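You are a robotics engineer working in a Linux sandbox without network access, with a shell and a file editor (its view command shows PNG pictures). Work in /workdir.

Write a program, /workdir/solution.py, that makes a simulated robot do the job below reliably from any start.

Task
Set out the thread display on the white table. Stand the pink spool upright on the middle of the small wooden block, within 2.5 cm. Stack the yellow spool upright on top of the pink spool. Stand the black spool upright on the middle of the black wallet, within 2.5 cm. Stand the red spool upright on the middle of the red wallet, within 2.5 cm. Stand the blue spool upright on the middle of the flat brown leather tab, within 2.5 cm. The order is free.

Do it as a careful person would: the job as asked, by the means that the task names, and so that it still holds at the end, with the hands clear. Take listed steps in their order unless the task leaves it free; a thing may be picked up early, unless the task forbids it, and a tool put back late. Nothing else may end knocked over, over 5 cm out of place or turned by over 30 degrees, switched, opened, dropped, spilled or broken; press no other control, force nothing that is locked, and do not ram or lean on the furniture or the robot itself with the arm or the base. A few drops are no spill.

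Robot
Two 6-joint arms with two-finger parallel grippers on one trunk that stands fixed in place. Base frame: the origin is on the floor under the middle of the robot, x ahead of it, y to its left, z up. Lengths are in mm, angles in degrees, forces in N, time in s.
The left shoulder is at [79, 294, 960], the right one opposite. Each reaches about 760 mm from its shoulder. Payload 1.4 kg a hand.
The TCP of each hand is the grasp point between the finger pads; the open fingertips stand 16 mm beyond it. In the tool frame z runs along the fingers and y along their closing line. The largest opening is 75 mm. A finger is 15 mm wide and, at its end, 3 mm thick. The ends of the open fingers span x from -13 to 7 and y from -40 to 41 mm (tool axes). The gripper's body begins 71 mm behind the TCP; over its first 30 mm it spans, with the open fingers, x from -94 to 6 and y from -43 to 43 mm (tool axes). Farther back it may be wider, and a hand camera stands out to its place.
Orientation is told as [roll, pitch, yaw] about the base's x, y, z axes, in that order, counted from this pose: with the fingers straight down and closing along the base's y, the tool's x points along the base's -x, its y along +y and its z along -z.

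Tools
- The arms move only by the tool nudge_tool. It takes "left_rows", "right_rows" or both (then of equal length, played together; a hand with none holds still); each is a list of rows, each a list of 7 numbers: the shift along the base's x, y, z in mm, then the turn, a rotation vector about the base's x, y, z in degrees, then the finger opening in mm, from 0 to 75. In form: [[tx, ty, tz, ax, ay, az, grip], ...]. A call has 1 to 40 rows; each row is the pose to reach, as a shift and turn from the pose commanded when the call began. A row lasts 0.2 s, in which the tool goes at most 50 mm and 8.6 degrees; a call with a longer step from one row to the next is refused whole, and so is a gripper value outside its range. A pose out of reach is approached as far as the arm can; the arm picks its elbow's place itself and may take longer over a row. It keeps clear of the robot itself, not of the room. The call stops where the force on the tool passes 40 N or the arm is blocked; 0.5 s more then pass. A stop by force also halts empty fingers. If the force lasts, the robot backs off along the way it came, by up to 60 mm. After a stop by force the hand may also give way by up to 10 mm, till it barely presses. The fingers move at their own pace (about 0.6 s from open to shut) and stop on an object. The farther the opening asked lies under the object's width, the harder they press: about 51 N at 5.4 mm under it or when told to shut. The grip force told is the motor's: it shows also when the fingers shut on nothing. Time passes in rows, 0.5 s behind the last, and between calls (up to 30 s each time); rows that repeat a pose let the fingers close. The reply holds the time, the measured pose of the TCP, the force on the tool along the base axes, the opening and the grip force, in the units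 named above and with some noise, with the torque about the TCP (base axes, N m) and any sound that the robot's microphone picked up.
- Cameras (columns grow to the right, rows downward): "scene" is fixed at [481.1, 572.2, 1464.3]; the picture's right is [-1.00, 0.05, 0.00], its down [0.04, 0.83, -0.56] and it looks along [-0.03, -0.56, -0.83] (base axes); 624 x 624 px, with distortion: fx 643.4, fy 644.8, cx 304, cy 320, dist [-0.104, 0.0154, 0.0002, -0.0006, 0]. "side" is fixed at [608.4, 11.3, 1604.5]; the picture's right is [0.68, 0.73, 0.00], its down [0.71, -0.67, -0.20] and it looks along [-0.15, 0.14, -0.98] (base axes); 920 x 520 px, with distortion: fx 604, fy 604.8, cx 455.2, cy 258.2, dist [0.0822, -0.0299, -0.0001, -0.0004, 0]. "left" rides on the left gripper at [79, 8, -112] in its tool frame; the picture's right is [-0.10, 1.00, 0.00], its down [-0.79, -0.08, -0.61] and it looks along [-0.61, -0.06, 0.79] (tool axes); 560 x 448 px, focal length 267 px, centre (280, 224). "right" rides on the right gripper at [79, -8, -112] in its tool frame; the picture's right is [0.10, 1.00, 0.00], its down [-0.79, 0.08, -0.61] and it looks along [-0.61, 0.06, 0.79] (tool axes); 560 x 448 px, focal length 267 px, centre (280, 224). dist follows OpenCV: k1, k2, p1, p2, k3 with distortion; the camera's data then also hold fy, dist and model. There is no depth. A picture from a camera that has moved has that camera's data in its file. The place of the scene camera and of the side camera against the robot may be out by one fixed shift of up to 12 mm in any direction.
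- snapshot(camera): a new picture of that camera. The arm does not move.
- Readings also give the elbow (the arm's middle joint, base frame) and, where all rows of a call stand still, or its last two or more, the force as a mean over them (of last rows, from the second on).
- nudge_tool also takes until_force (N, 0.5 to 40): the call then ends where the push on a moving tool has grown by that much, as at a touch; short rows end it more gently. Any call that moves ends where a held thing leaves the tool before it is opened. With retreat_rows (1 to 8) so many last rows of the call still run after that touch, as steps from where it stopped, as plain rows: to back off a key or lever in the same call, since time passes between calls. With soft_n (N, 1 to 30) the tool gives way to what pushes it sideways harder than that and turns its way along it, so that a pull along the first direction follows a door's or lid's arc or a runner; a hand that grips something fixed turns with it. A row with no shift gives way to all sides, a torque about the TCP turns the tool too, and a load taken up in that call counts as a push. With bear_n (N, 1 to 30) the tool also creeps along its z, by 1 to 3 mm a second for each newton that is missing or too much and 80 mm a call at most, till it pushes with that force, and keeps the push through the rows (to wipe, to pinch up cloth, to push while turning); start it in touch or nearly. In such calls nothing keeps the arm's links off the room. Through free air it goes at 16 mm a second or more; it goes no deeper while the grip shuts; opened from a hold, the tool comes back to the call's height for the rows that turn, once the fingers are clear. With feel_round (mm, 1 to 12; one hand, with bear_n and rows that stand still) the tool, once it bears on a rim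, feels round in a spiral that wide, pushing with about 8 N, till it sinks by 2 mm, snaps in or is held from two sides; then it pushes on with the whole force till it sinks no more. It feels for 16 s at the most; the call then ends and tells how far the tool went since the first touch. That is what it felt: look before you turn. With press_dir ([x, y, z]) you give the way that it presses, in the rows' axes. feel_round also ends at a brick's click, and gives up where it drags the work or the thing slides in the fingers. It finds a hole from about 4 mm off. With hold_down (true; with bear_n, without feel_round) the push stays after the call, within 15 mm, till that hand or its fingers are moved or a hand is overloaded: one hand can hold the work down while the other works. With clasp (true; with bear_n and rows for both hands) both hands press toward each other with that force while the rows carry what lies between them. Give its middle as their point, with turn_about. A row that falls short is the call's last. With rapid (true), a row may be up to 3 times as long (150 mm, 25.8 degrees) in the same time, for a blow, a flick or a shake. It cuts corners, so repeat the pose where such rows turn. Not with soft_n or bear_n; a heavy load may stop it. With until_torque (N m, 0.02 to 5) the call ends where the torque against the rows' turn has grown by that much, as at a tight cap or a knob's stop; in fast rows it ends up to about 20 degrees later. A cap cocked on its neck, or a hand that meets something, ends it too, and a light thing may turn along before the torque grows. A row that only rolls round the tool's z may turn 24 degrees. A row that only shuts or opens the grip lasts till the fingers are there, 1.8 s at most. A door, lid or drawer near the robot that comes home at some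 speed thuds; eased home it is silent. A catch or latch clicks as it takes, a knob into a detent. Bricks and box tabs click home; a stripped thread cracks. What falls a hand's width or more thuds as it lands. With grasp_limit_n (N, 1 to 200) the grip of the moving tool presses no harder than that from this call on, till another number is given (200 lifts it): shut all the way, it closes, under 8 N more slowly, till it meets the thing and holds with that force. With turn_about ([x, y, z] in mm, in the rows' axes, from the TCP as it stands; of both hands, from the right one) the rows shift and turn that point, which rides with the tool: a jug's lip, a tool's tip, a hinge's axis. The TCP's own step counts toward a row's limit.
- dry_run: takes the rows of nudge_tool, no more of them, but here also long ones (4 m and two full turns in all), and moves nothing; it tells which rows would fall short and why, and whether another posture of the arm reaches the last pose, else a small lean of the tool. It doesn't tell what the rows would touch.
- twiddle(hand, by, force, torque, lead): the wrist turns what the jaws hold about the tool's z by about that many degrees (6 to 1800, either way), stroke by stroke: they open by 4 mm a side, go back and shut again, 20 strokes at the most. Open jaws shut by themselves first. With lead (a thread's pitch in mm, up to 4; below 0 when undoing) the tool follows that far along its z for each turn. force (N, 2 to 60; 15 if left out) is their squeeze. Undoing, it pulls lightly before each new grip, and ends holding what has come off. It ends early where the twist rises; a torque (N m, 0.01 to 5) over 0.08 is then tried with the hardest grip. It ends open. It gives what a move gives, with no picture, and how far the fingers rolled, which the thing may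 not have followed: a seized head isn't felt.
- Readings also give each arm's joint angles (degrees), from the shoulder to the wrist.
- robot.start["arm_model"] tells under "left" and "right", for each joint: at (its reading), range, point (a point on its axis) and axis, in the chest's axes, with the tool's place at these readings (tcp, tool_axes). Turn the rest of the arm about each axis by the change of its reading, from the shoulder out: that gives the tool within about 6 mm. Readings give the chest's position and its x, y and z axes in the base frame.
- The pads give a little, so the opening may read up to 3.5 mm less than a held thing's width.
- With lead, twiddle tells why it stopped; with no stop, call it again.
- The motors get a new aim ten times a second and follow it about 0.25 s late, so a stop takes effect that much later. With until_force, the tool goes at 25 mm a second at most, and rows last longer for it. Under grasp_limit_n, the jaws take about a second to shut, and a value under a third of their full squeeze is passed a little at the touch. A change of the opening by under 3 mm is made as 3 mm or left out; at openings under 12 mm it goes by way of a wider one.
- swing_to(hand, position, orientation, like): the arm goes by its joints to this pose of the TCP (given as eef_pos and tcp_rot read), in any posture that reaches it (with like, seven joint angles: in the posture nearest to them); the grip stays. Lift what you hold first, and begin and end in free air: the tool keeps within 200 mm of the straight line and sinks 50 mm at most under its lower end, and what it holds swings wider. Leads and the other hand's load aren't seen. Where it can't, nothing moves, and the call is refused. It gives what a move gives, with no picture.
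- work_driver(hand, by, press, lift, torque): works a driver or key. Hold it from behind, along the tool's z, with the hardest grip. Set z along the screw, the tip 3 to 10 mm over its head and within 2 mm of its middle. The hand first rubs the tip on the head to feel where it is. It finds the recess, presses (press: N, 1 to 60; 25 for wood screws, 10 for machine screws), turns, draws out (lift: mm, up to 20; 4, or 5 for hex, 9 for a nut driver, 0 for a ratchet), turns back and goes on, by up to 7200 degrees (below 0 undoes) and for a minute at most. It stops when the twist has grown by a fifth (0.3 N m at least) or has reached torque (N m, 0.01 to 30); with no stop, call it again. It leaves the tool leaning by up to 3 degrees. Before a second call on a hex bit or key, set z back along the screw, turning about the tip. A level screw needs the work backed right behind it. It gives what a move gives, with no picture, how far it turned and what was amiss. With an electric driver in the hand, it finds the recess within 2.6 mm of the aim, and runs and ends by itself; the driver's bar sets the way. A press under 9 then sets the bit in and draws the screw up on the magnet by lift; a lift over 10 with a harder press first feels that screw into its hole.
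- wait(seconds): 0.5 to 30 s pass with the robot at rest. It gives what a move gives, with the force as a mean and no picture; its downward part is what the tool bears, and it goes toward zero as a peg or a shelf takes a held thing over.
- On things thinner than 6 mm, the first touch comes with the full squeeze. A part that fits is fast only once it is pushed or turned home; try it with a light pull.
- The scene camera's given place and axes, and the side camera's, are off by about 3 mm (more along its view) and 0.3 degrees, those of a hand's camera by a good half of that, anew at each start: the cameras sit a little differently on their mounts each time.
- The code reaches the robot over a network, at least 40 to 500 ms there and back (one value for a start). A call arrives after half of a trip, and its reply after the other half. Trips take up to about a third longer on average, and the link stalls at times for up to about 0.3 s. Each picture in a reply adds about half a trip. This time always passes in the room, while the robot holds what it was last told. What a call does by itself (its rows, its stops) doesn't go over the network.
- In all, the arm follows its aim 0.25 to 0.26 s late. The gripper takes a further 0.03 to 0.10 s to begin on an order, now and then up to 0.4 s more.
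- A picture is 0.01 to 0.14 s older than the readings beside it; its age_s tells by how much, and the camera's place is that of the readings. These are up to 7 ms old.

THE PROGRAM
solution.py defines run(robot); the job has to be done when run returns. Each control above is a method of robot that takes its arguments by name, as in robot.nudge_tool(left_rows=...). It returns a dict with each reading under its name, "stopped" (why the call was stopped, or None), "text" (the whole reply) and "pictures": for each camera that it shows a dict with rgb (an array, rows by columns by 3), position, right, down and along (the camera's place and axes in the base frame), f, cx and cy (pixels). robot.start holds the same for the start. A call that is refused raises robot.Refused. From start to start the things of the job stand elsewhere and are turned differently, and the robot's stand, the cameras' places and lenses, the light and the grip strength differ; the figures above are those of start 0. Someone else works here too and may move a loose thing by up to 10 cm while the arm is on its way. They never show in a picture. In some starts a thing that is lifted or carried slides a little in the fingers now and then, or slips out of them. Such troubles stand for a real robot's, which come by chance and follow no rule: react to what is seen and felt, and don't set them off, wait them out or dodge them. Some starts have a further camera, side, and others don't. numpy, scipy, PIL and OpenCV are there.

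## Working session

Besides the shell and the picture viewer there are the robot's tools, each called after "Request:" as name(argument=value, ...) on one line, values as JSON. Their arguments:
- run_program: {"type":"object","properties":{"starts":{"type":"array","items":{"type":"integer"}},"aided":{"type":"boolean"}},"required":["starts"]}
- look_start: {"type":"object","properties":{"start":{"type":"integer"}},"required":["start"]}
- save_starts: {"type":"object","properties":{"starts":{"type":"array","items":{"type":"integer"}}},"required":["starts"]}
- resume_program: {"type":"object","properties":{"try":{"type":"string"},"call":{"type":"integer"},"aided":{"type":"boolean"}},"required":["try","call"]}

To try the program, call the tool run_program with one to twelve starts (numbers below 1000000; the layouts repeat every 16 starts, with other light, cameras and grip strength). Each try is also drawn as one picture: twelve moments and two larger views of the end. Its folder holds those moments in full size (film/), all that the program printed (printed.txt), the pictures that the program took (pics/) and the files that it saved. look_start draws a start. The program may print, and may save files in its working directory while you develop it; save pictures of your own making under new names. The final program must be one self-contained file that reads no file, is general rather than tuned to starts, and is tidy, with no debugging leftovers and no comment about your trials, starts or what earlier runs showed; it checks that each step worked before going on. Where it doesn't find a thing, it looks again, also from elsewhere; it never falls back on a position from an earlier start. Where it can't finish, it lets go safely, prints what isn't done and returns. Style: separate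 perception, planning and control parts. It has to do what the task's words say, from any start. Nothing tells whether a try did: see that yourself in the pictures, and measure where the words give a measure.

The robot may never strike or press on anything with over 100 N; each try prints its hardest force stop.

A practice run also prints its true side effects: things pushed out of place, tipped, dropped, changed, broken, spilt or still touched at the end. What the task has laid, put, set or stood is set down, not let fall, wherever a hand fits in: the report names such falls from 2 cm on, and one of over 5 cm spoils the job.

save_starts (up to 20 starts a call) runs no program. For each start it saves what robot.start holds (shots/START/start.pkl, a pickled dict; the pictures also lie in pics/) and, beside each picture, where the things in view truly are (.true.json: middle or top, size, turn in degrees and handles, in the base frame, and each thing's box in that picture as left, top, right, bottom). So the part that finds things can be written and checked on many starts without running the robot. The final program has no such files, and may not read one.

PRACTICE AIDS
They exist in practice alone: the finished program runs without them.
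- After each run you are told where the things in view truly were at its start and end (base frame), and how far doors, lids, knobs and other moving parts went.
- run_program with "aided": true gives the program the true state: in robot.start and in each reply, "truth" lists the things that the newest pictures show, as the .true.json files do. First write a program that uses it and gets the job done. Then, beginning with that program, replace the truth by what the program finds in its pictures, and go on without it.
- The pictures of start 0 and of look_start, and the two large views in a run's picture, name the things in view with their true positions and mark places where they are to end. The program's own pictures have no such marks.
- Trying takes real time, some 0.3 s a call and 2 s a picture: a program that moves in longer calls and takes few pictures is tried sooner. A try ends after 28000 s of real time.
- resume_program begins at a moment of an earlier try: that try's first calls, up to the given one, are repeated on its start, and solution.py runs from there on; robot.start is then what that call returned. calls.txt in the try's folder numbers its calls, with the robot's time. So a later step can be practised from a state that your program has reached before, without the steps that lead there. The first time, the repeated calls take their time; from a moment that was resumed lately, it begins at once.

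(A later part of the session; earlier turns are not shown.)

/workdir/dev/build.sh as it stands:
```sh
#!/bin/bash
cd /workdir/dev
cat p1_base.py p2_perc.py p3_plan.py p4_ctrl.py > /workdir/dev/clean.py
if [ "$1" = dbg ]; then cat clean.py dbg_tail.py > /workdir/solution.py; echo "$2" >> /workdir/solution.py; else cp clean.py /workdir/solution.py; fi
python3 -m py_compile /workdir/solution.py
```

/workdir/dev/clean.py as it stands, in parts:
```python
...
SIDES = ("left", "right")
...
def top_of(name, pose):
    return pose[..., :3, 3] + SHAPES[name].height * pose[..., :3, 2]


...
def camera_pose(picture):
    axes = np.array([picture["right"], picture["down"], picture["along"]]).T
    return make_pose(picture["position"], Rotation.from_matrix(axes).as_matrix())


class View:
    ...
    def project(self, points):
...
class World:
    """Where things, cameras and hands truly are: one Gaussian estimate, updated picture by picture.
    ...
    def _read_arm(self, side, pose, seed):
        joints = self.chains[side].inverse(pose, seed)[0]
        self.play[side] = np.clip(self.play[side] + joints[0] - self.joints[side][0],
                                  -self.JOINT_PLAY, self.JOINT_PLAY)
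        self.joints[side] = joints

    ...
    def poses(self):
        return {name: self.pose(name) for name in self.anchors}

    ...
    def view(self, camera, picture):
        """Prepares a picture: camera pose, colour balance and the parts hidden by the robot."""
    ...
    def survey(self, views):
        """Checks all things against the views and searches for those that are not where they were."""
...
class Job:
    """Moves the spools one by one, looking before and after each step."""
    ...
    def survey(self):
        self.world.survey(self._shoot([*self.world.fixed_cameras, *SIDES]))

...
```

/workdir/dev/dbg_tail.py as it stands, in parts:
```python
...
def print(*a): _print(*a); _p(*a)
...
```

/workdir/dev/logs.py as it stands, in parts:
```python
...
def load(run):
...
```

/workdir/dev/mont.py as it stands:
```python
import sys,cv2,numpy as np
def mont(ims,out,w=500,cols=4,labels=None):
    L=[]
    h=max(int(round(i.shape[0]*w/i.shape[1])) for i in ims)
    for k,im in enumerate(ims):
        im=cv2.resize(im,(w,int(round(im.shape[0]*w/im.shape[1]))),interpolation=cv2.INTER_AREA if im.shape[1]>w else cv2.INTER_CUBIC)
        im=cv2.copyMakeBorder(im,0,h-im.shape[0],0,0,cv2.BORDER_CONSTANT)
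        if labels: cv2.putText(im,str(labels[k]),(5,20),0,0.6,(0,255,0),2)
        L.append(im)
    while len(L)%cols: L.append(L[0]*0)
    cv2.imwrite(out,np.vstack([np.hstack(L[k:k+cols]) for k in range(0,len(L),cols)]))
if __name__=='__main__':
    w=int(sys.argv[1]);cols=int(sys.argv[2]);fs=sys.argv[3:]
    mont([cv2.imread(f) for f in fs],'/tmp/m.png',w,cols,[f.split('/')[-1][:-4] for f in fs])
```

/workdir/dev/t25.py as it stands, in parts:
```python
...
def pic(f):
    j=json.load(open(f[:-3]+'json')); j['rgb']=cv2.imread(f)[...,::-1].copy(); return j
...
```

Request:
run_program(starts=[70006,80000,80001,80002,80003,80004,80005,80006,80007,80008,80009,80010])

```text
start 70006: the program ran to its end; ended at 276 s after 157 calls; force stops 0; side effects: none; picture: runs/032_start70006/film.png
truly, at the start (base frame, mm): thread spool middle [430.0, 113.0, 678.0], turned -64.0 degrees; wooden riser block middle [550.0, 220.0, 695.0], turned -142.0 degrees; thread spool middle [420.0, 10.0, 678.0], turned 180.0 degrees; thread spool middle [541.0, 62.0, 678.0], turned 143.0 degrees; leather wallet middle [705.0, 97.0, 662.0], turned 82.0 degrees; thread spool middle [522.0, -70.0, 678.0], turned 133.0 degrees; leather wallet middle [670.0, -70.0, 662.0], turned 180.0 degrees; thread spool middle [420.0, -70.0, 678.0], turned 180.0 degrees; leather cuff tab middle [440.0, -150.0, 651.0], turned 180.0 degrees; trainer middle [592.0, 465.0, 1023.0], turned -52.0 degrees; loafer middle [455.0, -360.0, 692.0], turned -48.0 degrees
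truly, at the end (base frame, mm): thread spool middle [553.0, 220.0, 768.0], turned -45.0 degrees; wooden riser block middle [550.0, 220.0, 695.0], turned -142.0 degrees; thread spool middle [552.0, 220.0, 824.0], turned -158.0 degrees; thread spool middle [699.0, 93.0, 701.0], turned 143.0 degrees; leather wallet middle [705.0, 97.0, 662.0], turned 82.0 degrees; thread spool middle [676.0, -72.0, 701.0], turned 118.0 degrees; leather wallet middle [670.0, -70.0, 662.0], turned 180.0 degrees; thread spool middle [441.0, -151.0, 681.0], turned -169.0 degrees; leather cuff tab middle [440.0, -150.0, 651.0], turned 180.0 degrees; loafer middle [455.0, -360.0, 692.0], turned -48.0 degrees; trainer middle [592.0, 465.0, 1023.0], turned -52.0 degrees; slipper middle [615.0, -260.0, 690.0], turned -40.0 degrees
Taking the red spool with the right hand.
Setting the red spool on the red wallet.
Taking the black spool with the left hand.
Setting the black spool on the black wallet.
Taking the blue spool with the left hand.
Setting the blue spool on the leather tab.
Taking the pink spool with the left hand.
Setting the pink spool on the wooden block.
Taking the yellow spool with the left hand.
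Setting the yellow spool on the pink spool.
All five spools stand in their places.

start 80000: the program ran to its end; ended at 260 s after 141 calls; force stops 0; side effects: none; picture: runs/032_start80000/film.png
truly, at the start (base frame, mm): thread spool middle [470.0, 180.0, 678.0], turned 46.0 degrees; wooden riser block middle [600.0, 270.0, 695.0], turned -142.0 degrees; thread spool middle [463.0, 67.0, 678.0], turned -171.0 degrees; thread spool middle [574.0, 120.0, 678.0], turned -83.0 degrees; leather wallet middle [726.0, 112.0, 662.0], turned -85.0 degrees; thread spool middle [557.0, -13.0, 678.0], turned -39.0 degrees; leather wallet middle [720.0, -20.0, 662.0], turned 180.0 degrees; thread spool middle [470.0, -20.0, 678.0], turned 180.0 degrees; leather cuff tab middle [490.0, -100.0, 651.0], turned 180.0 degrees; pair of denim shorts middle [450.0, 750.0, 631.0], its own corners [[560.0, 843.0, 652.0], [408.0, 849.0, 552.0], [405.0, 652.0, 553.0], [563.0, 651.0, 651.0]], 61% lying open; trainer middle [642.0, 515.0, 1023.0], turned -52.0 degrees; loafer middle [505.0, -310.0, 692.0], turned -48.0 degrees
truly, at the end (base frame, mm): thread spool middle [601.0, 271.0, 768.0], turned 42.0 degrees; wooden riser block middle [600.0, 270.0, 695.0], turned -142.0 degrees; thread spool middle [599.0, 271.0, 824.0], turned -152.0 degrees; thread spool middle [718.0, 113.0, 701.0], turned -96.0 degrees; leather wallet middle [726.0, 112.0, 662.0], turned -85.0 degrees; thread spool middle [721.0, -23.0, 701.0], turned -54.0 degrees; leather wallet middle [721.0, -20.0, 662.0], turned 180.0 degrees; thread spool middle [490.0, -102.0, 681.0], turned 166.0 degrees; leather cuff tab middle [490.0, -100.0, 651.0], turned 180.0 degrees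; loafer middle [505.0, -310.0, 692.0], turned -48.0 degrees; trainer middle [642.0, 515.0, 1023.0], turned -52.0 degrees; slipper middle [665.0, -210.0, 690.0], turned -40.0 degrees
Taking the red spool with the right hand.
Setting the red spool on the red wallet.
Taking the black spool with the left hand.
Setting the black spool on the black wallet.
Taking the blue spool with the left hand.
Setting the blue spool on the leather tab.
Taking the pink spool with the left hand.
Setting the pink spool on the wooden block.
Taking the yellow spool with the left hand.
Setting the yellow spool on the pink spool.
All five spools stand in their places.

start 80001: the program ran to its end; ended at 249 s after 149 calls; force stops 0; side effects: none; picture: runs/032_start80001/film.png
truly, at the start (base frame, mm): thread spool middle [420.0, 194.0, 678.0], turned -50.0 degrees; wooden riser block middle [550.0, 270.0, 695.0], turned -142.0 degrees; thread spool middle [420.0, 60.0, 678.0], turned 180.0 degrees; thread spool middle [519.0, 90.0, 678.0], turned -122.0 degrees; leather wallet middle [670.0, 110.0, 662.0], turned 180.0 degrees; thread spool middle [534.0, -28.0, 678.0], turned -8.0 degrees; leather wallet middle [670.0, -20.0, 662.0], turned 180.0 degrees; thread spool middle [420.0, -20.0, 678.0], turned 180.0 degrees; leather cuff tab middle [407.0, -102.0, 651.0], turned 45.0 degrees; loafer middle [455.0, -310.0, 692.0], turned -48.0 degrees; trainer middle [592.0, 515.0, 1023.0], turned -52.0 degrees; slipper middle [615.0, -210.0, 690.0], turned -40.0 degrees
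truly, at the end (base frame, mm): thread spool middle [557.0, 271.0, 768.0], turned -37.0 degrees; wooden riser block middle [550.0, 270.0, 695.0], turned -142.0 degrees; thread spool middle [559.0, 271.0, 824.0], turned -149.0 degrees; thread spool middle [672.0, 109.0, 701.0], turned -130.0 degrees; leather wallet middle [670.0, 110.0, 662.0], turned 180.0 degrees; thread spool middle [678.0, -20.0, 701.0], turned -5.0 degrees; leather wallet middle [670.0, -20.0, 662.0], turned 180.0 degrees; thread spool middle [408.0, -105.0, 681.0], turned -180.0 degrees; leather cuff tab middle [407.0, -102.0, 651.0], turned 45.0 degrees; loafer middle [455.0, -310.0, 692.0], turned -48.0 degrees; trainer middle [592.0, 515.0, 1023.0], turned -52.0 degrees; slipper middle [615.0, -210.0, 690.0], turned -40.0 degrees
Taking the red spool with the right hand.
Setting the red spool on the red wallet.
Taking the black spool with the left hand.
Setting the black spool on the black wallet.
Taking the blue spool with the left hand.
Setting the blue spool on the leather tab.
Taking the pink spool with the left hand.
Setting the pink spool on the wooden block.
Taking the yellow spool with the left hand.
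Setting the yellow spool on the pink spool.
All five spools stand in their places.

start 80002: the program ran to its end; ended at 243 s after 144 calls; force stops 0; side effects: none; picture: runs/032_start80002/film.png
truly, at the start (base frame, mm): thread spool middle [428.0, 125.0, 678.0], turned 152.0 degrees; wooden riser block middle [550.0, 220.0, 695.0], turned -142.0 degrees; thread spool middle [412.0, 28.0, 678.0], turned 22.0 degrees; thread spool middle [566.0, 49.0, 678.0], turned -82.0 degrees; leather wallet middle [704.0, 54.0, 662.0], turned -28.0 degrees; thread spool middle [541.0, -84.0, 678.0], turned 65.0 degrees; leather wallet middle [670.0, -70.0, 662.0], turned -180.0 degrees; thread spool middle [424.0, -75.0, 678.0], turned 40.0 degrees; leather cuff tab middle [440.0, -150.0, 651.0], turned -180.0 degrees; trainer middle [592.0, 465.0, 1023.0], turned -52.0 degrees
truly, at the end (base frame, mm): thread spool middle [554.0, 219.0, 768.0], turned 169.0 degrees; wooden riser block middle [550.0, 220.0, 695.0], turned -142.0 degrees; thread spool middle [555.0, 218.0, 824.0], turned 60.0 degrees; thread spool middle [710.0, 52.0, 701.0], turned -125.0 degrees; leather wallet middle [704.0, 54.0, 662.0], turned -28.0 degrees; thread spool middle [671.0, -71.0, 701.0], turned 102.0 degrees; leather wallet middle [670.0, -70.0, 662.0], turned 180.0 degrees; thread spool middle [441.0, -153.0, 681.0], turned 37.0 degrees; leather cuff tab middle [440.0, -150.0, 651.0], turned -180.0 degrees; loafer middle [455.0, -360.0, 692.0], turned -48.0 degrees; trainer middle [592.0, 465.0, 1023.0], turned -52.0 degrees; slipper middle [615.0, -260.0, 690.0], turned -40.0 degrees
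Taking the red spool with the right hand.
Setting the red spool on the red wallet.
Taking the black spool with the left hand.
Setting the black spool on the black wallet.
Taking the blue spool with the left hand.
Setting the blue spool on the leather tab.
Taking the pink spool with the left hand.
Setting the pink spool on the wooden block.
Taking the yellow spool with the left hand.
Setting the yellow spool on the pink spool.
All five spools stand in their places.

start 80003: the program ran to its end; ended at 246 s after 147 calls; force stops 0; side effects: none; picture: runs/032_start80003/film.png
truly, at the start (base frame, mm): thread spool middle [421.0, 114.0, 678.0], turned -19.0 degrees; wooden riser block middle [550.0, 220.0, 695.0], turned -142.0 degrees; thread spool middle [413.0, 30.0, 678.0], turned 24.0 degrees; thread spool middle [501.0, 74.0, 678.0], turned 27.0 degrees; leather wallet middle [676.0, 54.0, 662.0], turned 169.0 degrees; thread spool middle [510.0, -69.0, 678.0], turned -68.0 degrees; leather wallet middle [670.0, -70.0, 662.0], turned -180.0 degrees; thread spool middle [420.0, -70.0, 678.0], turned 180.0 degrees; leather cuff tab middle [440.0, -150.0, 651.0], turned -180.0 degrees; trainer middle [592.0, 465.0, 1023.0], turned -52.0 degrees
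truly, at the end (base frame, mm): thread spool middle [557.0, 219.0, 768.0], turned -9.0 degrees; wooden riser block middle [550.0, 220.0, 695.0], turned -142.0 degrees; thread spool middle [559.0, 220.0, 824.0], turned 54.0 degrees; thread spool middle [682.0, 54.0, 701.0], turned 16.0 degrees; leather wallet middle [676.0, 54.0, 662.0], turned 169.0 degrees; thread spool middle [679.0, -69.0, 701.0], turned -90.0 degrees; leather wallet middle [670.0, -70.0, 662.0], turned -180.0 degrees; thread spool middle [441.0, -152.0, 681.0], turned 145.0 degrees; leather cuff tab middle [440.0, -150.0, 651.0], turned 180.0 degrees; trainer middle [592.0, 465.0, 1023.0], turned -52.0 degrees; loafer middle [455.0, -360.0, 692.0], turned -48.0 degrees; slipper middle [615.0, -260.0, 690.0], turned -40.0 degrees
Taking the red spool with the right hand.
Setting the red spool on the red wallet.
Taking the black spool with the left hand.
Setting the black spool on the black wallet.
Taking the blue spool with the right hand.
Setting the blue spool on the leather tab.
Taking the pink spool with the left hand.
Setting the pink spool on the wooden block.
Taking the yellow spool with the left hand.
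Setting the yellow spool on the pink spool.
All five spools stand in their places.

start 80004: the program ran to its end; ended at 245 s after 141 calls; force stops 0; side effects: none; picture: runs/032_start80004/film.png
truly, at the start (base frame, mm): thread spool middle [430.0, 99.0, 678.0], turned -19.0 degrees; wooden riser block middle [550.0, 220.0, 695.0], turned -142.0 degrees; thread spool middle [419.0, 33.0, 678.0], turned -128.0 degrees; thread spool middle [550.0, 49.0, 678.0], turned 105.0 degrees; leather wallet middle [670.0, 60.0, 662.0], turned -180.0 degrees; thread spool middle [555.0, -52.0, 678.0], turned -52.0 degrees; leather wallet middle [662.0, -65.0, 662.0], turned -179.0 degrees; thread spool middle [422.0, -54.0, 678.0], turned -156.0 degrees; leather cuff tab middle [440.0, -150.0, 651.0], turned -180.0 degrees; trainer middle [592.0, 465.0, 1023.0], turned -52.0 degrees
truly, at the end (base frame, mm): thread spool middle [554.0, 220.0, 768.0], turned 41.0 degrees; wooden riser block middle [550.0, 220.0, 695.0], turned -142.0 degrees; thread spool middle [556.0, 221.0, 824.0], turned -100.0 degrees; thread spool middle [677.0, 57.0, 701.0], turned 69.0 degrees; leather wallet middle [670.0, 60.0, 662.0], turned -180.0 degrees; thread spool middle [667.0, -66.0, 701.0], turned -65.0 degrees; leather wallet middle [662.0, -65.0, 662.0], turned -179.0 degrees; thread spool middle [443.0, -152.0, 681.0], turned -176.0 degrees; leather cuff tab middle [440.0, -150.0, 651.0], turned 180.0 degrees; loafer middle [455.0, -360.0, 692.0], turned -48.0 degrees; trainer middle [592.0, 465.0, 1023.0], turned -52.0 degrees; slipper middle [615.0, -260.0, 690.0], turned -40.0 degrees
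Taking the red spool with the right hand.
Setting the red spool on the red wallet.
Taking the black spool with the left hand.
Setting the black spool on the black wallet.
Taking the blue spool with the right hand.
Setting the blue spool on the leather tab.
Taking the pink spool with the left hand.
Setting the pink spool on the wooden block.
Taking the yellow spool with the left hand.
Setting the yellow spool on the pink spool.
All five spools stand in their places.

start 80005: the program ran to its end; ended at 269 s after 163 calls; force stops 0; side effects: none; picture: runs/032_start80005/film.png
truly, at the start (base frame, mm): thread spool middle [412.0, 101.0, 678.0], turned -126.0 degrees; wooden riser block middle [550.0, 220.0, 695.0], turned -142.0 degrees; thread spool middle [420.0, 22.0, 678.0], turned -96.0 degrees; thread spool middle [510.0, 65.0, 678.0], turned -37.0 degrees; leather wallet middle [670.0, 60.0, 662.0], turned 180.0 degrees; thread spool middle [524.0, -64.0, 678.0], turned -70.0 degrees; leather wallet middle [645.0, -54.0, 662.0], turned -174.0 degrees; thread spool middle [420.0, -70.0, 678.0], turned 180.0 degrees; leather cuff tab middle [440.0, -150.0, 651.0], turned 180.0 degrees; trainer middle [592.0, 465.0, 1023.0], turned -52.0 degrees; loafer middle [455.0, -360.0, 692.0], turned -48.0 degrees; slipper middle [615.0, -260.0, 690.0], turned -40.0 degrees
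truly, at the end (base frame, mm): thread spool middle [550.0, 220.0, 768.0], turned -136.0 degrees; wooden riser block middle [550.0, 220.0, 695.0], turned -142.0 degrees; thread spool middle [550.0, 222.0, 824.0], turned -67.0 degrees; thread spool middle [670.0, 60.0, 701.0], turned -46.0 degrees; leather wallet middle [670.0, 60.0, 662.0], turned 180.0 degrees; thread spool middle [651.0, -53.0, 701.0], turned -74.0 degrees; leather wallet middle [645.0, -54.0, 662.0], turned -174.0 degrees; thread spool middle [440.0, -150.0, 681.0], turned 175.0 degrees; leather cuff tab middle [440.0, -150.0, 651.0], turned 180.0 degrees; loafer middle [455.0, -360.0, 692.0], turned -48.0 degrees; trainer middle [592.0, 465.0, 1023.0], turned -52.0 degrees; slipper middle [615.0, -260.0, 690.0], turned -40.0 degrees
Taking the red spool with the right hand.
Setting the red spool on the red wallet.
Taking the black spool with the left hand.
Setting the black spool on the black wallet.
Taking the blue spool with the left hand.
Setting the blue spool on the leather tab.
Taking the pink spool with the left hand.
Setback: the pink spool is not where it was.
Taking the pink spool with the left hand.
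Setting the pink spool on the wooden block.
Taking the yellow spool with the left hand.
Setting the yellow spool on the pink spool.
All five spools stand in their places.

start 80006: the program ran to its end; ended at 299 s after 153 calls; force stops 0; side effects: none; picture: runs/032_start80006/film.png
truly, at the start (base frame, mm): thread spool middle [430.0, 113.0, 678.0], turned -64.0 degrees; wooden riser block middle [550.0, 220.0, 695.0], turned -142.0 degrees; thread spool middle [420.0, 10.0, 678.0], turned 180.0 degrees; thread spool middle [541.0, 62.0, 678.0], turned 143.0 degrees; leather wallet middle [705.0, 97.0, 662.0], turned 82.0 degrees; thread spool middle [522.0, -70.0, 678.0], turned 133.0 degrees; leather wallet middle [670.0, -70.0, 662.0], turned -180.0 degrees; thread spool middle [420.0, -70.0, 678.0], turned 180.0 degrees; leather cuff tab middle [440.0, -150.0, 651.0], turned -180.0 degrees; trainer middle [592.0, 465.0, 1023.0], turned -52.0 degrees
truly, at the end (base frame, mm): thread spool middle [554.0, 220.0, 768.0], turned -45.0 degrees; wooden riser block middle [550.0, 220.0, 695.0], turned -142.0 degrees; thread spool middle [552.0, 220.0, 824.0], turned -156.0 degrees; thread spool middle [697.0, 100.0, 701.0], turned 146.0 degrees; leather wallet middle [705.0, 97.0, 662.0], turned 82.0 degrees; thread spool middle [676.0, -71.0, 701.0], turned 126.0 degrees; leather wallet middle [670.0, -70.0, 662.0], turned 180.0 degrees; thread spool middle [440.0, -152.0, 681.0], turned 144.0 degrees; leather cuff tab middle [440.0, -150.0, 651.0], turned -180.0 degrees; loafer middle [455.0, -360.0, 692.0], turned -48.0 degrees; trainer middle [592.0, 465.0, 1023.0], turned -52.0 degrees; slipper middle [615.0, -260.0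, 690.0], turned -40.0 degrees
Taking the red spool with the right hand.
Setting the red spool on the red wallet.
Taking the black spool with the left hand.
Setting the black spool on the black wallet.
Taking the blue spool with the right hand.
Setting the blue spool on the leather tab.
Taking the pink spool with the left hand.
Setting the pink spool on the wooden block.
Taking the yellow spool with the left hand.
Setting the yellow spool on the pink spool.
All five spools stand in their places.

start 80007: the program ran to its end; ended at 249 s after 153 calls; force stops 0; side effects: none; picture: runs/032_start80007/film.png
truly, at the start (base frame, mm): thread spool middle [422.0, 110.0, 678.0], turned 155.0 degrees; wooden riser block middle [550.0, 220.0, 695.0], turned -142.0 degrees; thread spool middle [420.0, 41.0, 678.0], turned -39.0 degrees; thread spool middle [530.0, 58.0, 678.0], turned 102.0 degrees; leather wallet middle [670.0, 60.0, 662.0], turned 180.0 degrees; thread spool middle [511.0, -56.0, 678.0], turned -39.0 degrees; leather wallet middle [670.0, -70.0, 662.0], turned 180.0 degrees; thread spool middle [421.0, -53.0, 678.0], turned -119.0 degrees; leather cuff tab middle [440.0, -150.0, 651.0], turned 180.0 degrees; loafer middle [455.0, -360.0, 692.0], turned -48.0 degrees; slipper middle [615.0, -260.0, 690.0], turned -40.0 degrees; trainer middle [592.0, 465.0, 1023.0], turned -52.0 degrees
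truly, at the end (base frame, mm): thread spool middle [557.0, 221.0, 768.0], turned -161.0 degrees; wooden riser block middle [550.0, 220.0, 695.0], turned -142.0 degrees; thread spool middle [560.0, 219.0, 824.0], turned -12.0 degrees; thread spool middle [674.0, 59.0, 701.0], turned 67.0 degrees; leather wallet middle [670.0, 60.0, 662.0], turned 180.0 degrees; thread spool middle [676.0, -70.0, 701.0], turned -48.0 degrees; leather wallet middle [670.0, -70.0, 662.0], turned 180.0 degrees; thread spool middle [441.0, -153.0, 681.0], turned -148.0 degrees; leather cuff tab middle [440.0, -150.0, 651.0], turned 180.0 degrees; loafer middle [455.0, -360.0, 692.0], turned -48.0 degrees; trainer middle [592.0, 465.0, 1023.0], turned -52.0 degrees; slipper middle [615.0, -260.0, 690.0], turned -40.0 degrees
Taking the red spool with the right hand.
Setting the red spool on the red wallet.
Taking the black spool with the left hand.
Setting the black spool on the black wallet.
Taking the blue spool with the left hand.
Setting the blue spool on the leather tab.
Taking the pink spool with the left hand.
Setting the pink spool on the wooden block.
Taking the yellow spool with the left hand.
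Setting the yellow spool on the pink spool.
All five spools stand in their places.

start 80008: the program ran to its end; ended at 281 s after 158 calls; force stops 0; side effects: none; picture: runs/032_start80008/film.png
truly, at the start (base frame, mm): thread spool middle [415.0, 69.0, 678.0], turned 178.0 degrees; wooden riser block middle [550.0, 170.0, 695.0], turned -142.0 degrees; thread spool middle [420.0, -40.0, 678.0], turned 180.0 degrees; thread spool middle [554.0, -12.0, 678.0], turned -145.0 degrees; leather wallet middle [694.0, 6.0, 662.0], turned 97.0 degrees; thread spool middle [539.0, -111.0, 678.0], turned 75.0 degrees; leather wallet middle [670.0, -120.0, 662.0], turned 180.0 degrees; thread spool middle [423.0, -128.0, 678.0], turned 53.0 degrees; leather cuff tab middle [440.0, -200.0, 651.0], turned 180.0 degrees; trainer middle [592.0, 415.0, 1023.0], turned -52.0 degrees; loafer middle [455.0, -410.0, 692.0], turned -48.0 degrees
truly, at the end (base frame, mm): thread spool middle [558.0, 168.0, 768.0], turned -159.0 degrees; wooden riser block middle [550.0, 170.0, 695.0], turned -142.0 degrees; thread spool middle [558.0, 169.0, 824.0], turned -156.0 degrees; thread spool middle [686.0, 9.0, 701.0], turned 164.0 degrees; leather wallet middle [694.0, 6.0, 662.0], turned 97.0 degrees; thread spool middle [678.0, -119.0, 701.0], turned 54.0 degrees; leather wallet middle [670.0, -120.0, 662.0], turned 180.0 degrees; thread spool middle [442.0, -203.0, 681.0], turned 56.0 degrees; leather cuff tab middle [440.0, -200.0, 651.0], turned 180.0 degrees; loafer middle [455.0, -410.0, 692.0], turned -48.0 degrees; trainer middle [592.0, 415.0, 1023.0], turned -52.0 degrees; slipper middle [615.0, -310.0, 690.0], turned -40.0 degrees
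Taking the red spool with the right hand.
Setting the red spool on the red wallet.
Taking the black spool with the right hand.
Setting the black spool on the black wallet.
Taking the blue spool with the left hand.
Setting the blue spool on the leather tab.
Taking the pink spool with the left hand.
Setting the pink spool on the wooden block.
Taking the yellow spool with the left hand.
Setback: the yellow spool is not where it was.
Taking the yellow spool with the left hand.
Setting the yellow spool on the pink spool.
All five spools stand in their places.

start 80009: the program ran to its end; ended at 239 s after 147 calls; force stops 0; side effects: none; picture: runs/032_start80009/film.png
truly, at the start (base frame, mm): thread spool middle [437.0, 44.0, 678.0], turned -87.0 degrees; wooden riser block middle [550.0, 170.0, 695.0], turned -142.0 degrees; thread spool middle [427.0, -44.0, 678.0], turned -89.0 degrees; thread spool middle [551.0, -18.0, 678.0], turned -64.0 degrees; leather wallet middle [670.0, 10.0, 662.0], turned 180.0 degrees; thread spool middle [538.0, -107.0, 678.0], turned -99.0 degrees; leather wallet middle [670.0, -120.0, 662.0], turned 180.0 degrees; thread spool middle [435.0, -126.0, 678.0], turned 76.0 degrees; leather cuff tab middle [440.0, -200.0, 651.0], turned 180.0 degrees; trainer middle [592.0, 415.0, 1023.0], turned -52.0 degrees; loafer middle [455.0, -410.0, 692.0], turned -48.0 degrees
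truly, at the end (base frame, mm): thread spool middle [556.0, 170.0, 768.0], turned -66.0 degrees; wooden riser block middle [550.0, 170.0, 695.0], turned -142.0 degrees; thread spool middle [558.0, 171.0, 824.0], turned -58.0 degrees; thread spool middle [667.0, 4.0, 701.0], turned -105.0 degrees; leather wallet middle [670.0, 10.0, 662.0], turned 180.0 degrees; thread spool middle [671.0, -123.0, 701.0], turned -121.0 degrees; leather wallet middle [670.0, -120.0, 662.0], turned 180.0 degrees; thread spool middle [442.0, -204.0, 681.0], turned 82.0 degrees; leather cuff tab middle [440.0, -200.0, 651.0], turned 180.0 degrees; loafer middle [455.0, -410.0, 692.0], turned -48.0 degrees; trainer middle [592.0, 415.0, 1023.0], turned -52.0 degrees; slipper middle [615.0, -310.0, 690.0], turned -40.0 degrees
Taking the red spool with the right hand.
Setting the red spool on the red wallet.
Taking the black spool with the right hand.
Setting the black spool on the black wallet.
Taking the blue spool with the left hand.
Setting the blue spool on the leather tab.
Taking the pink spool with the left hand.
Setting the pink spool on the wooden block.
Taking the yellow spool with the left hand.
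Setting the yellow spool on the pink spool.
All five spools stand in their places.

start 80010: the program ran to its end; ended at 315 s after 155 calls; force stops 0; side effects: none; picture: runs/032_start80010/film.png
truly, at the start (base frame, mm): thread spool middle [420.0, 84.0, 678.0], turned -72.0 degrees; wooden riser block middle [550.0, 170.0, 695.0], turned -142.0 degrees; thread spool middle [440.0, 1.0, 678.0], turned 89.0 degrees; thread spool middle [531.0, 17.0, 678.0], turned 47.0 degrees; leather wallet middle [682.0, 19.0, 662.0], turned 8.0 degrees; thread spool middle [533.0, -119.0, 678.0], turned -77.0 degrees; leather wallet middle [670.0, -120.0, 662.0], turned 180.0 degrees; thread spool middle [427.0, -115.0, 678.0], turned -118.0 degrees; leather cuff tab middle [440.0, -200.0, 651.0], turned 180.0 degrees; trainer middle [592.0, 415.0, 1023.0], turned -52.0 degrees; loafer middle [455.0, -410.0, 692.0], turned -48.0 degrees
truly, at the end (base frame, mm): thread spool middle [555.0, 169.0, 768.0], turned -53.0 degrees; wooden riser block middle [550.0, 170.0, 695.0], turned -142.0 degrees; thread spool middle [555.0, 171.0, 824.0], turned 112.0 degrees; thread spool middle [678.0, 17.0, 701.0], turned -10.0 degrees; leather wallet middle [682.0, 19.0, 662.0], turned 8.0 degrees; thread spool middle [675.0, -121.0, 701.0], turned -91.0 degrees; leather wallet middle [670.0, -120.0, 662.0], turned 180.0 degrees; thread spool middle [440.0, -201.0, 681.0], turned 151.0 degrees; leather cuff tab middle [440.0, -200.0, 651.0], turned 180.0 degrees; loafer middle [455.0, -410.0, 692.0], turned -48.0 degrees; trainer middle [592.0, 415.0, 1023.0], turned -52.0 degrees; slipper middle [615.0, -310.0, 690.0], turned -40.0 degrees
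Taking the red spool with the right hand.
Setting the red spool on the red wallet.
Taking the black spool with the right hand.
Setting the black spool on the black wallet.
Taking the blue spool with the left hand.
Setback: the blue spool is not where it was.
Taking the blue spool with the right hand.
Setting the blue spool on the leather tab.
Taking the pink spool with the left hand.
Setting the pink spool on the wooden block.
Taking the yellow spool with the left hand.
Setting the yellow spool on the pink spool.
All five spools stand in their places.
```

```bash
cd /workdir && tail -42 runs/030_start70006/calls.txt | tr '\n' ';'; ls runs | grep -v '^0[0-9][0-9]_start[0-9]*$' | head
```

```text
113 214.1 s snapshot;114 223.6 s nudge_tool;115 223.8 s snapshot;116 226.2 s nudge_tool;117 226.3 s snapshot;118 228.6 s nudge_tool;119 228.8 s snapshot;120 230.6 s nudge_tool;121 231.9 s nudge_tool;122 234.6 s nudge_tool;123 234.8 s snapshot;124 240.1 s nudge_tool;125 240.3 s snapshot;126 240.6 s snapshot;127 240.9 s snapshot;128 241.2 s snapshot;129 249.5 s nudge_tool;130 249.7 s snapshot;131 252.1 s nudge_tool;132 252.3 s snapshot;133 255.4 s nudge_tool;134 255.6 s snapshot;135 257.4 s nudge_tool;136 258.7 s nudge_tool;137 260.0 s nudge_tool;138 260.2 s snapshot;139 266.9 s nudge_tool;140 267.1 s snapshot;141 269.7 s nudge_tool;142 270.8 s nudge_tool;143 271.0 s snapshot;144 273.3 s nudge_tool;145 273.5 s snapshot;146 275.1 s nudge_tool;147 276.4 s nudge_tool;148 279.1 s nudge_tool;149 279.3 s snapshot;150 284.2 s nudge_tool;151 284.4 s snapshot;152 284.7 s snapshot;153 285.0 s snapshot;154 285.3 s snapshot;
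```

Request:
resume_program(try="runs/030_start70006", call=124)

```text
start 70006: the program crashed; ended at 240 s after 0 calls; force stops 0; side effects: none; picture: runs/033_start70006/film.png
truly, at the start (base frame, mm): thread spool middle [430.0, 113.0, 678.0], turned -64.0 degrees; wooden riser block middle [550.0, 220.0, 695.0], turned -142.0 degrees; thread spool middle [420.0, 10.0, 678.0], turned 180.0 degrees; thread spool middle [541.0, 62.0, 678.0], turned 143.0 degrees; leather wallet middle [705.0, 97.0, 662.0], turned 82.0 degrees; thread spool middle [522.0, -70.0, 678.0], turned 133.0 degrees; leather wallet middle [670.0, -70.0, 662.0], turned 180.0 degrees; thread spool middle [420.0, -70.0, 678.0], turned 180.0 degrees; leather cuff tab middle [440.0, -150.0, 651.0], turned 180.0 degrees; trainer middle [592.0, 465.0, 1023.0], turned -52.0 degrees; loafer middle [455.0, -360.0, 692.0], turned -48.0 degrees
truly, at the end (base frame, mm): thread spool middle [569.0, 300.0, 768.0], turned -4.0 degrees; wooden riser block middle [565.0, 296.0, 695.0], turned -142.0 degrees; thread spool middle [420.0, 10.0, 678.0], turned 180.0 degrees; thread spool middle [701.0, 98.0, 701.0], turned 144.0 degrees; leather wallet middle [705.0, 97.0, 662.0], turned 82.0 degrees; thread spool middle [677.0, -73.0, 701.0], turned 125.0 degrees; leather wallet middle [670.0, -70.0, 662.0], turned 180.0 degrees; thread spool middle [441.0, -151.0, 681.0], turned -168.0 degrees; leather cuff tab middle [440.0, -150.0, 651.0], turned 180.0 degrees; loafer middle [455.0, -360.0, 692.0], turned -48.0 degrees; trainer middle [592.0, 465.0, 1023.0], turned -52.0 degrees; slipper middle [615.0, -260.0, 690.0], turned -40.0 degrees
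Traceback (most recent call last):
  File "solution.py", line 1594, in run
    Job(robot).run()
    ~~~^^^^^^^
  File "solution.py", line 1377, in __init__
    self.robot, self.world = robot, World(robot.start)
                                    ~~~~~^^^^^^^^^^^^^
  File "solution.py", line 580, in __init__
    self.mounts = {side: np.linalg.inv(read_pose(start, side)) @ camera_pose(start["pictures"][side])
                                                                             ~~~~~~~~~~~~~~~~~^^^^^^
KeyError: 'left'
```

```bash
cd /workdir/dev && cat clean.py - > ../solution.py <<'E'


def run(robot):
    class Resumed:
        Refused = robot.Refused
        start = {**robot.start, "pictures": {c: robot.snapshot(camera=c)["pictures"][c] for c in ("scene", "side", *SIDES)}}

        def __getattr__(self, name):
            return getattr(robot, name)
    Job(Resumed()).run()
E
python3 -m py_compile ../solution.py && echo ok
```

```text
ok
```

Request:
resume_program(try="runs/030_start70006", call=124)

```text
start 70006: the program ran to its end; ended at 590 s after 168 calls; force stops 0; side effects: none; picture: runs/034_start70006/film.png
truly, at the start (base frame, mm): thread spool middle [430.0, 113.0, 678.0], turned -64.0 degrees; wooden riser block middle [550.0, 220.0, 695.0], turned -142.0 degrees; thread spool middle [420.0, 10.0, 678.0], turned 180.0 degrees; thread spool middle [541.0, 62.0, 678.0], turned 143.0 degrees; leather wallet middle [705.0, 97.0, 662.0], turned 82.0 degrees; thread spool middle [522.0, -70.0, 678.0], turned 133.0 degrees; leather wallet middle [670.0, -70.0, 662.0], turned 180.0 degrees; thread spool middle [420.0, -70.0, 678.0], turned 180.0 degrees; leather cuff tab middle [440.0, -150.0, 651.0], turned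 180.0 degrees; trainer middle [592.0, 465.0, 1023.0], turned -52.0 degrees; loafer middle [455.0, -360.0, 692.0], turned -48.0 degrees
truly, at the end (base frame, mm): thread spool middle [569.0, 300.0, 768.0], turned -4.0 degrees; wooden riser block middle [565.0, 296.0, 695.0], turned -142.0 degrees; thread spool middle [569.0, 295.0, 824.0], turned -165.0 degrees; thread spool middle [701.0, 98.0, 701.0], turned 144.0 degrees; leather wallet middle [705.0, 97.0, 662.0], turned 82.0 degrees; thread spool middle [677.0, -73.0, 701.0], turned 125.0 degrees; leather wallet middle [670.0, -70.0, 662.0], turned 180.0 degrees; thread spool middle [441.0, -151.0, 681.0], turned -168.0 degrees; leather cuff tab middle [440.0, -150.0, 651.0], turned 180.0 degrees; loafer middle [455.0, -360.0, 692.0], turned -48.0 degrees; trainer middle [592.0, 465.0, 1023.0], turned -52.0 degrees; slipper middle [615.0, -260.0, 690.0], turned -40.0 degrees
Taking the yellow spool with the left hand.
Setting the yellow spool on the pink spool.
Taking the yellow spool with the left hand.
Setting the yellow spool on the table.
Taking the yellow spool with the left hand.
Setting the yellow spool on the pink spool.
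Not done: the blue spool does not stand on the leather tab.
```

```bash
cd /workdir/dev && ./build.sh dbg '
_run = run
def run(robot):
    class Resumed:
        Refused = robot.Refused
        start = {**robot.start, "pictures": {c: robot.snapshot(camera=c)["pictures"][c] for c in ("scene", "side", *SIDES)}}
        def __getattr__(self, name):
            return getattr(robot, name)
    _run(Resumed())
' && ls ../runs/034_start70006/pics | grep scene.png | tr '\n' ' '
```

```text
152_scene.png 156_scene.png 162_scene.png 169_scene.png 175_scene.png 207_scene.png 213_scene.png 220_scene.png 226_scene.png 254_scene.png 260_scene.png 266_scene.png 272_scene.png 305_scene.png 311_scene.png 317_scene.png 323_scene.png 
```

Request:
resume_program(try="runs/030_start70006", call=124, aided=true)

```text
start 70006: the program ran to its end; ended at 405 s after 73 calls; force stops 0; side effects: none; picture: runs/035_start70006/film.png
truly, at the start (base frame, mm): thread spool middle [430.0, 113.0, 678.0], turned -64.0 degrees; wooden riser block middle [550.0, 220.0, 695.0], turned -142.0 degrees; thread spool middle [420.0, 10.0, 678.0], turned 180.0 degrees; thread spool middle [541.0, 62.0, 678.0], turned 143.0 degrees; leather wallet middle [705.0, 97.0, 662.0], turned 82.0 degrees; thread spool middle [522.0, -70.0, 678.0], turned 133.0 degrees; leather wallet middle [670.0, -70.0, 662.0], turned 180.0 degrees; thread spool middle [420.0, -70.0, 678.0], turned 180.0 degrees; leather cuff tab middle [440.0, -150.0, 651.0], turned 180.0 degrees; trainer middle [592.0, 465.0, 1023.0], turned -52.0 degrees; loafer middle [455.0, -360.0, 692.0], turned -48.0 degrees
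truly, at the end (base frame, mm): thread spool middle [569.0, 300.0, 768.0], turned -4.0 degrees; wooden riser block middle [565.0, 296.0, 695.0], turned -142.0 degrees; thread spool middle [570.0, 297.0, 824.0], turned -142.0 degrees; thread spool middle [701.0, 98.0, 701.0], turned 144.0 degrees; leather wallet middle [705.0, 97.0, 662.0], turned 82.0 degrees; thread spool middle [677.0, -73.0, 701.0], turned 125.0 degrees; leather wallet middle [670.0, -70.0, 662.0], turned 180.0 degrees; thread spool middle [441.0, -151.0, 681.0], turned -168.0 degrees; leather cuff tab middle [440.0, -150.0, 651.0], turned 180.0 degrees; loafer middle [455.0, -360.0, 692.0], turned -48.0 degrees; trainer middle [592.0, 465.0, 1023.0], turned -52.0 degrees; slipper middle [615.0, -260.0, 690.0], turned -40.0 degrees
Taking the yellow spool with the left hand.
Setting the yellow spool on the pink spool.
Not done: the blue spool does not stand on the leather tab.
cpu 70 calls 70
```

View /workdir/runs/034_start70006/film.png

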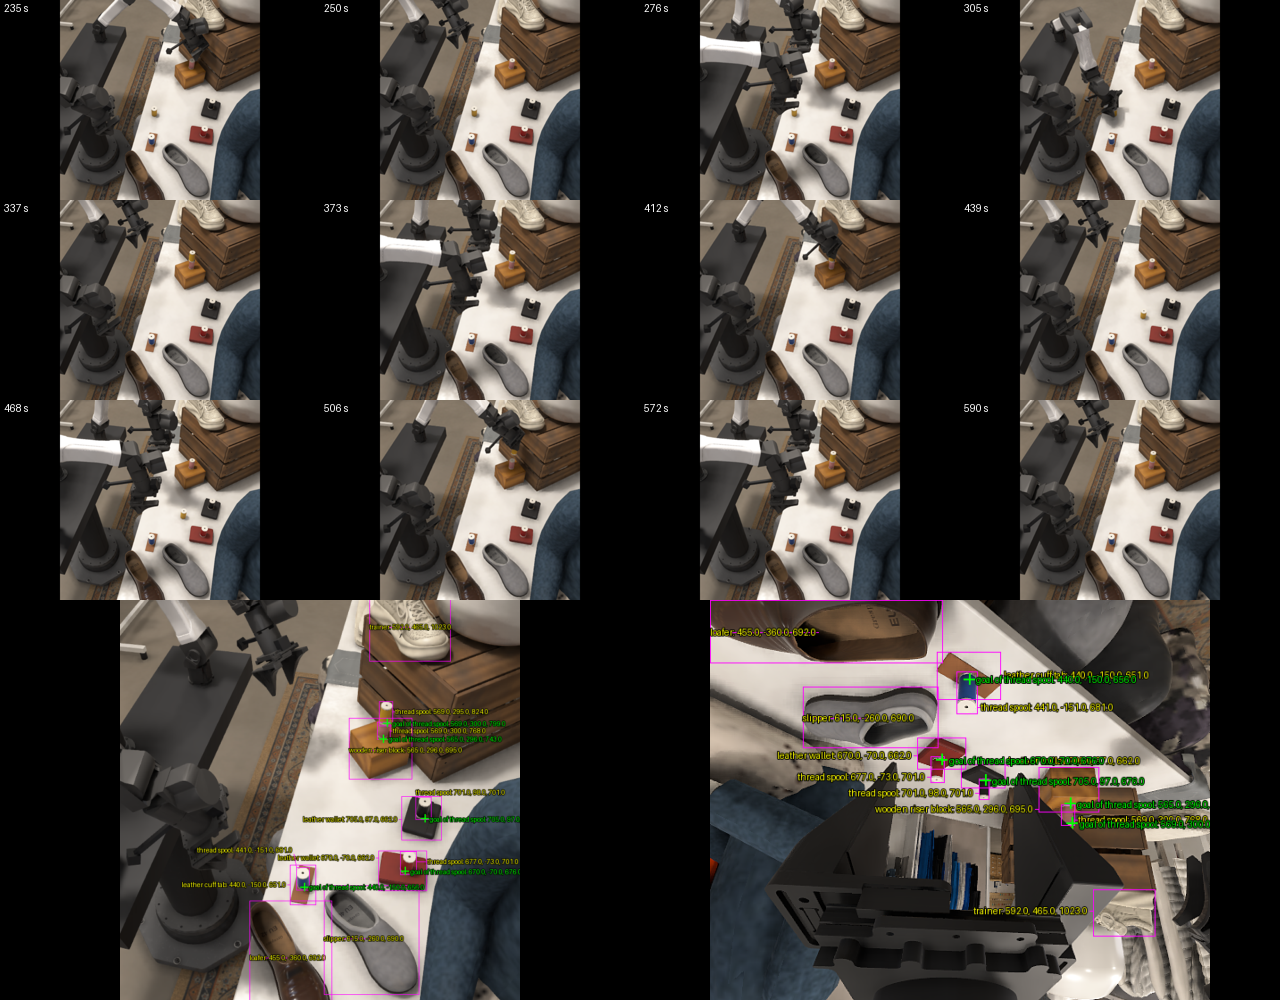

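```bash
cd /workdir/dev && ./build.sh && md5sum ../solution.py && cut -c1-330 ../runs/035_start70006/trace.txt
```

```text
e6c3993f168faaff172af4c3edfefe7d  ../solution.py
   [0] survey missing ['leat'] new {'woob': [559.0, 304.0, -0.0, 0], 'redw': [666.0, -63.0, -0.0, 0], 'blaw': [700.0, 105.0, -0.0, 0], 'reds': [673.0, -65.0, 24.0, 0], 'blas': [697.0, 106.0, 24.0, 0], 'blus': [438.0, -144.0, 0.0, 0], 'pins': [563.0, 308.0, 91.0, 0], 'yels': [415.0, 17.0, -0.0, 0]}
   [4] survey missing ['leat'] new {}
   [10] survey missing ['leat'] new {}
   [16] survey missing ['leat'] new {}
   [22] survey missing ['leat'] new {}
PICK cost 0.6 pitch 45 yaw -6 table -0.9
Taking the yellow spool with the left hand.
   [24] left tcp [419.3  18.7 108.8] woob:88/30 redw:90/89 blaw:94/84 reds:92/99 blas:92/79 blus:93/99 yels:91/99
   [26] left tcp [416.8  17.1  82.8] woob:88/31 redw:88/81 blaw:93/67 reds:91/99 blas:90/31 blus:94/99 yels:91/99
      homed 2 calls, miss [ 0.3 -0.2  1.2] [-0.   0.1 -0.2] elbow 114
   [28] left tcp [416.4  16.9  38.3] woob:84/25 redw:82/25 blaw:89/40 reds:65/64 blus:95/99 yels:68/99
      homed 2 calls, miss [-0.3  0.2  0.6] [ 0.1  0.  -0.5] elbow 113
      load None [0. 0. 0.] [0. 0. 0.] width 27.7
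   [32] left tcp [416.1  17.3  47. ] woob:86/27 redw:65/6 blaw:92/87 reds:73/12 blas:82/83 blus:94/99
Setting the yellow spool on the pink spool.
      load None [ 0.  -0.1 -0. ] [-0.1 -1.   0.1] width 27.7
   [34] left tcp [565.7 309.2 229.9] woob:80/23 pins:90/99
      load None [-0.  -0.1  0. ] [ 0. -0. -0.] width 27.7
   [38] left tcp [566.2 304.5 198.8] woob:81/35 blaw:84/15 pins:82/99
      homed 4 calls, miss [-1.5  0.5  0.6] [ 0.2 -0.1 -0. ] elbow 94
      load None [ 0.  -0.  -0.1] [ 0.1  0.  -0.1] width 27.7
   [40] left tcp [568.  303.7 191.4] woob:83/38 blaw:83/16 pins:83/99
      load None [-0.  0. -0.] [-0. -0.  0.] width 27.7
   [42] left tcp [567.6 303.6 188.5] woob:81/39 blaw:85/17 pins:75/99
      lowered 4 calls, off target [ 3.5 -1.6  1.2] tilt 0.5
   [46] left tcp [566.7 303.4 238.7] woob:79/22 blaw:71/6 pins:85/70 yels:88/99
   [51] survey missing ['leat'] new {}
   [57] survey missing ['leat'] new {}
   [63] survey missing ['leat'] new {}
   [69] survey missing ['leat'] new {}
Not done: the blue spool does not stand on the leather tab.
END {'woob': [566.0, 302.0, -0.0], 'redw': [673.0, -66.0, -1.0], 'blaw': [708.0, 103.0, -0.0], 'reds': [680.0, -68.0, 24.0], 'blas': [704.0, 104.0, 25.0], 'blus': [444.0, -148.0, 1.0], 'pins': [569.0, 307.0, 92.0], 'yels': [571.0, 303.0, 147.0]}
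cpu 70 calls 70
```

```bash
cd /workdir/dev && export OMP_NUM_THREADS=1 && cat > t28.py <<'E'
from t25 import *
from mont import mont
d='/workdir/runs/034_start70006/pics/'; st=pickle.load(open('/workdir/shots/70006/start.pkl','rb'))
w=World(st); order=[*w.fixed_cameras,*SIDES]; print(order, sorted(os.listdir(d))[0:200:2][30:70])
ims=[]
for f in sorted(glob.glob(d+'*_scene.png')):
    k=int(f.split('/')[-1][:3])
    if k>230 and k!=305: continue
    P={c:pic(d+'%03d_%s.png'%(k+i,c)) for i,c in enumerate(order)}
    for s in SIDES: w._read_arm(s,camera_pose(P[s])@np.linalg.inv(w.mounts[s]),w.joints[s])
    V=[w.view(c,P[c]) for c in order]; w.survey(V); Q=w.poses()
    print(k,{n[:3]:Q[n][:3,3] for n in ('wooden block','pink spool','yellow spool') if n in Q},'off',(Q['yellow spool']-Q['pink spool'])[:3,3] if 'yellow spool' in Q and 'pink spool' in Q else None)
    if k in (207,305):
        for v in V[:3]:
            c=v.project(top_of('pink spool',Q['pink spool'])).astype(int); x0,y0=np.clip(c-55,0,v.size-110); ims.append(v.raw[y0:y0+110,x0:x0+110,::-1].astype(np.uint8))
mont(ims,'/tmp/m.png',400,3,['first stack']*3+['second stack']*3)
E
python3 t28.py
```

```text
['scene', 'side', 'left', 'right'] ['208_side.json', '209_left.json', '210_right.json', '213_scene.json', '214_side.json', '215_left.json', '216_right.json', '220_scene.json', '221_side.json', '222_left.json', '223_right.json', '226_scene.json', '227_side.json', '228_left.json', '229_right.json', '231_left.json', '233_left.json', '236_left.json', '241_left.json', '243_left.json', '245_left.json', '247_left.json', '251_left.json', '254_scene.json', '255_side.json', '256_left.json', '257_right.json', '260_scene.json', '261_side.json', '262_left.json', '263_right.json', '266_scene.json', '267_side.json', '268_left.json',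 '269_right.json', '272_scene.json', '273_side.json', '274_left.json', '275_right.json', '277_left.json']
152 {'woo': array([558.9, 303.7,  -0.1]), 'pin': array([563. , 308.3,  91.5]), 'yel': array([415.2,  17.2,  -0.2])} off [-147.8 -291.1  -91.7]
156 {'woo': array([559.1, 304.3,  -0. ]), 'pin': array([563.1, 308.8,  91.8]), 'yel': array([415.3,  17.3,  -0.3])} off [-147.9 -291.4  -92.2]
162 {'woo': array([560.4, 303.8,  -0. ]), 'pin': array([565. , 308.1,  92. ]), 'yel': array([416.9,  16.3,  -0.4])} off [-148.1 -291.8  -92.4]
169 {'woo': array([562.1, 303.5,  -0. ]), 'pin': array([566.3, 307.8,  92.1]), 'yel': array([418.3,  16.5,  -0.5])} off [-148.  -291.4  -92.5]
175 {'woo': array([562.9, 303.4,  -0. ]), 'pin': array([566.9, 307.7,  92.2]), 'yel': array([418.9,  16.3,  -0.6])} off [-148.1 -291.4  -92.8]
207 {'woo': array([563. , 303.8,   0. ])} off NoneTraceback (most recent call last):
  File "/workdir/dev/t28.py", line 15, in <module>
    c=v.project(top_of('pink spool',Q['pink spool'])).astype(int); x0,y0=np.clip(c-55,0,v.size-110); ims.append(v.raw[y0:y0+110,x0:x0+110,::-1].astype(np.uint8))
                                    ~^^^^^^^^^^^^^^
KeyError: 'pink spool'
```

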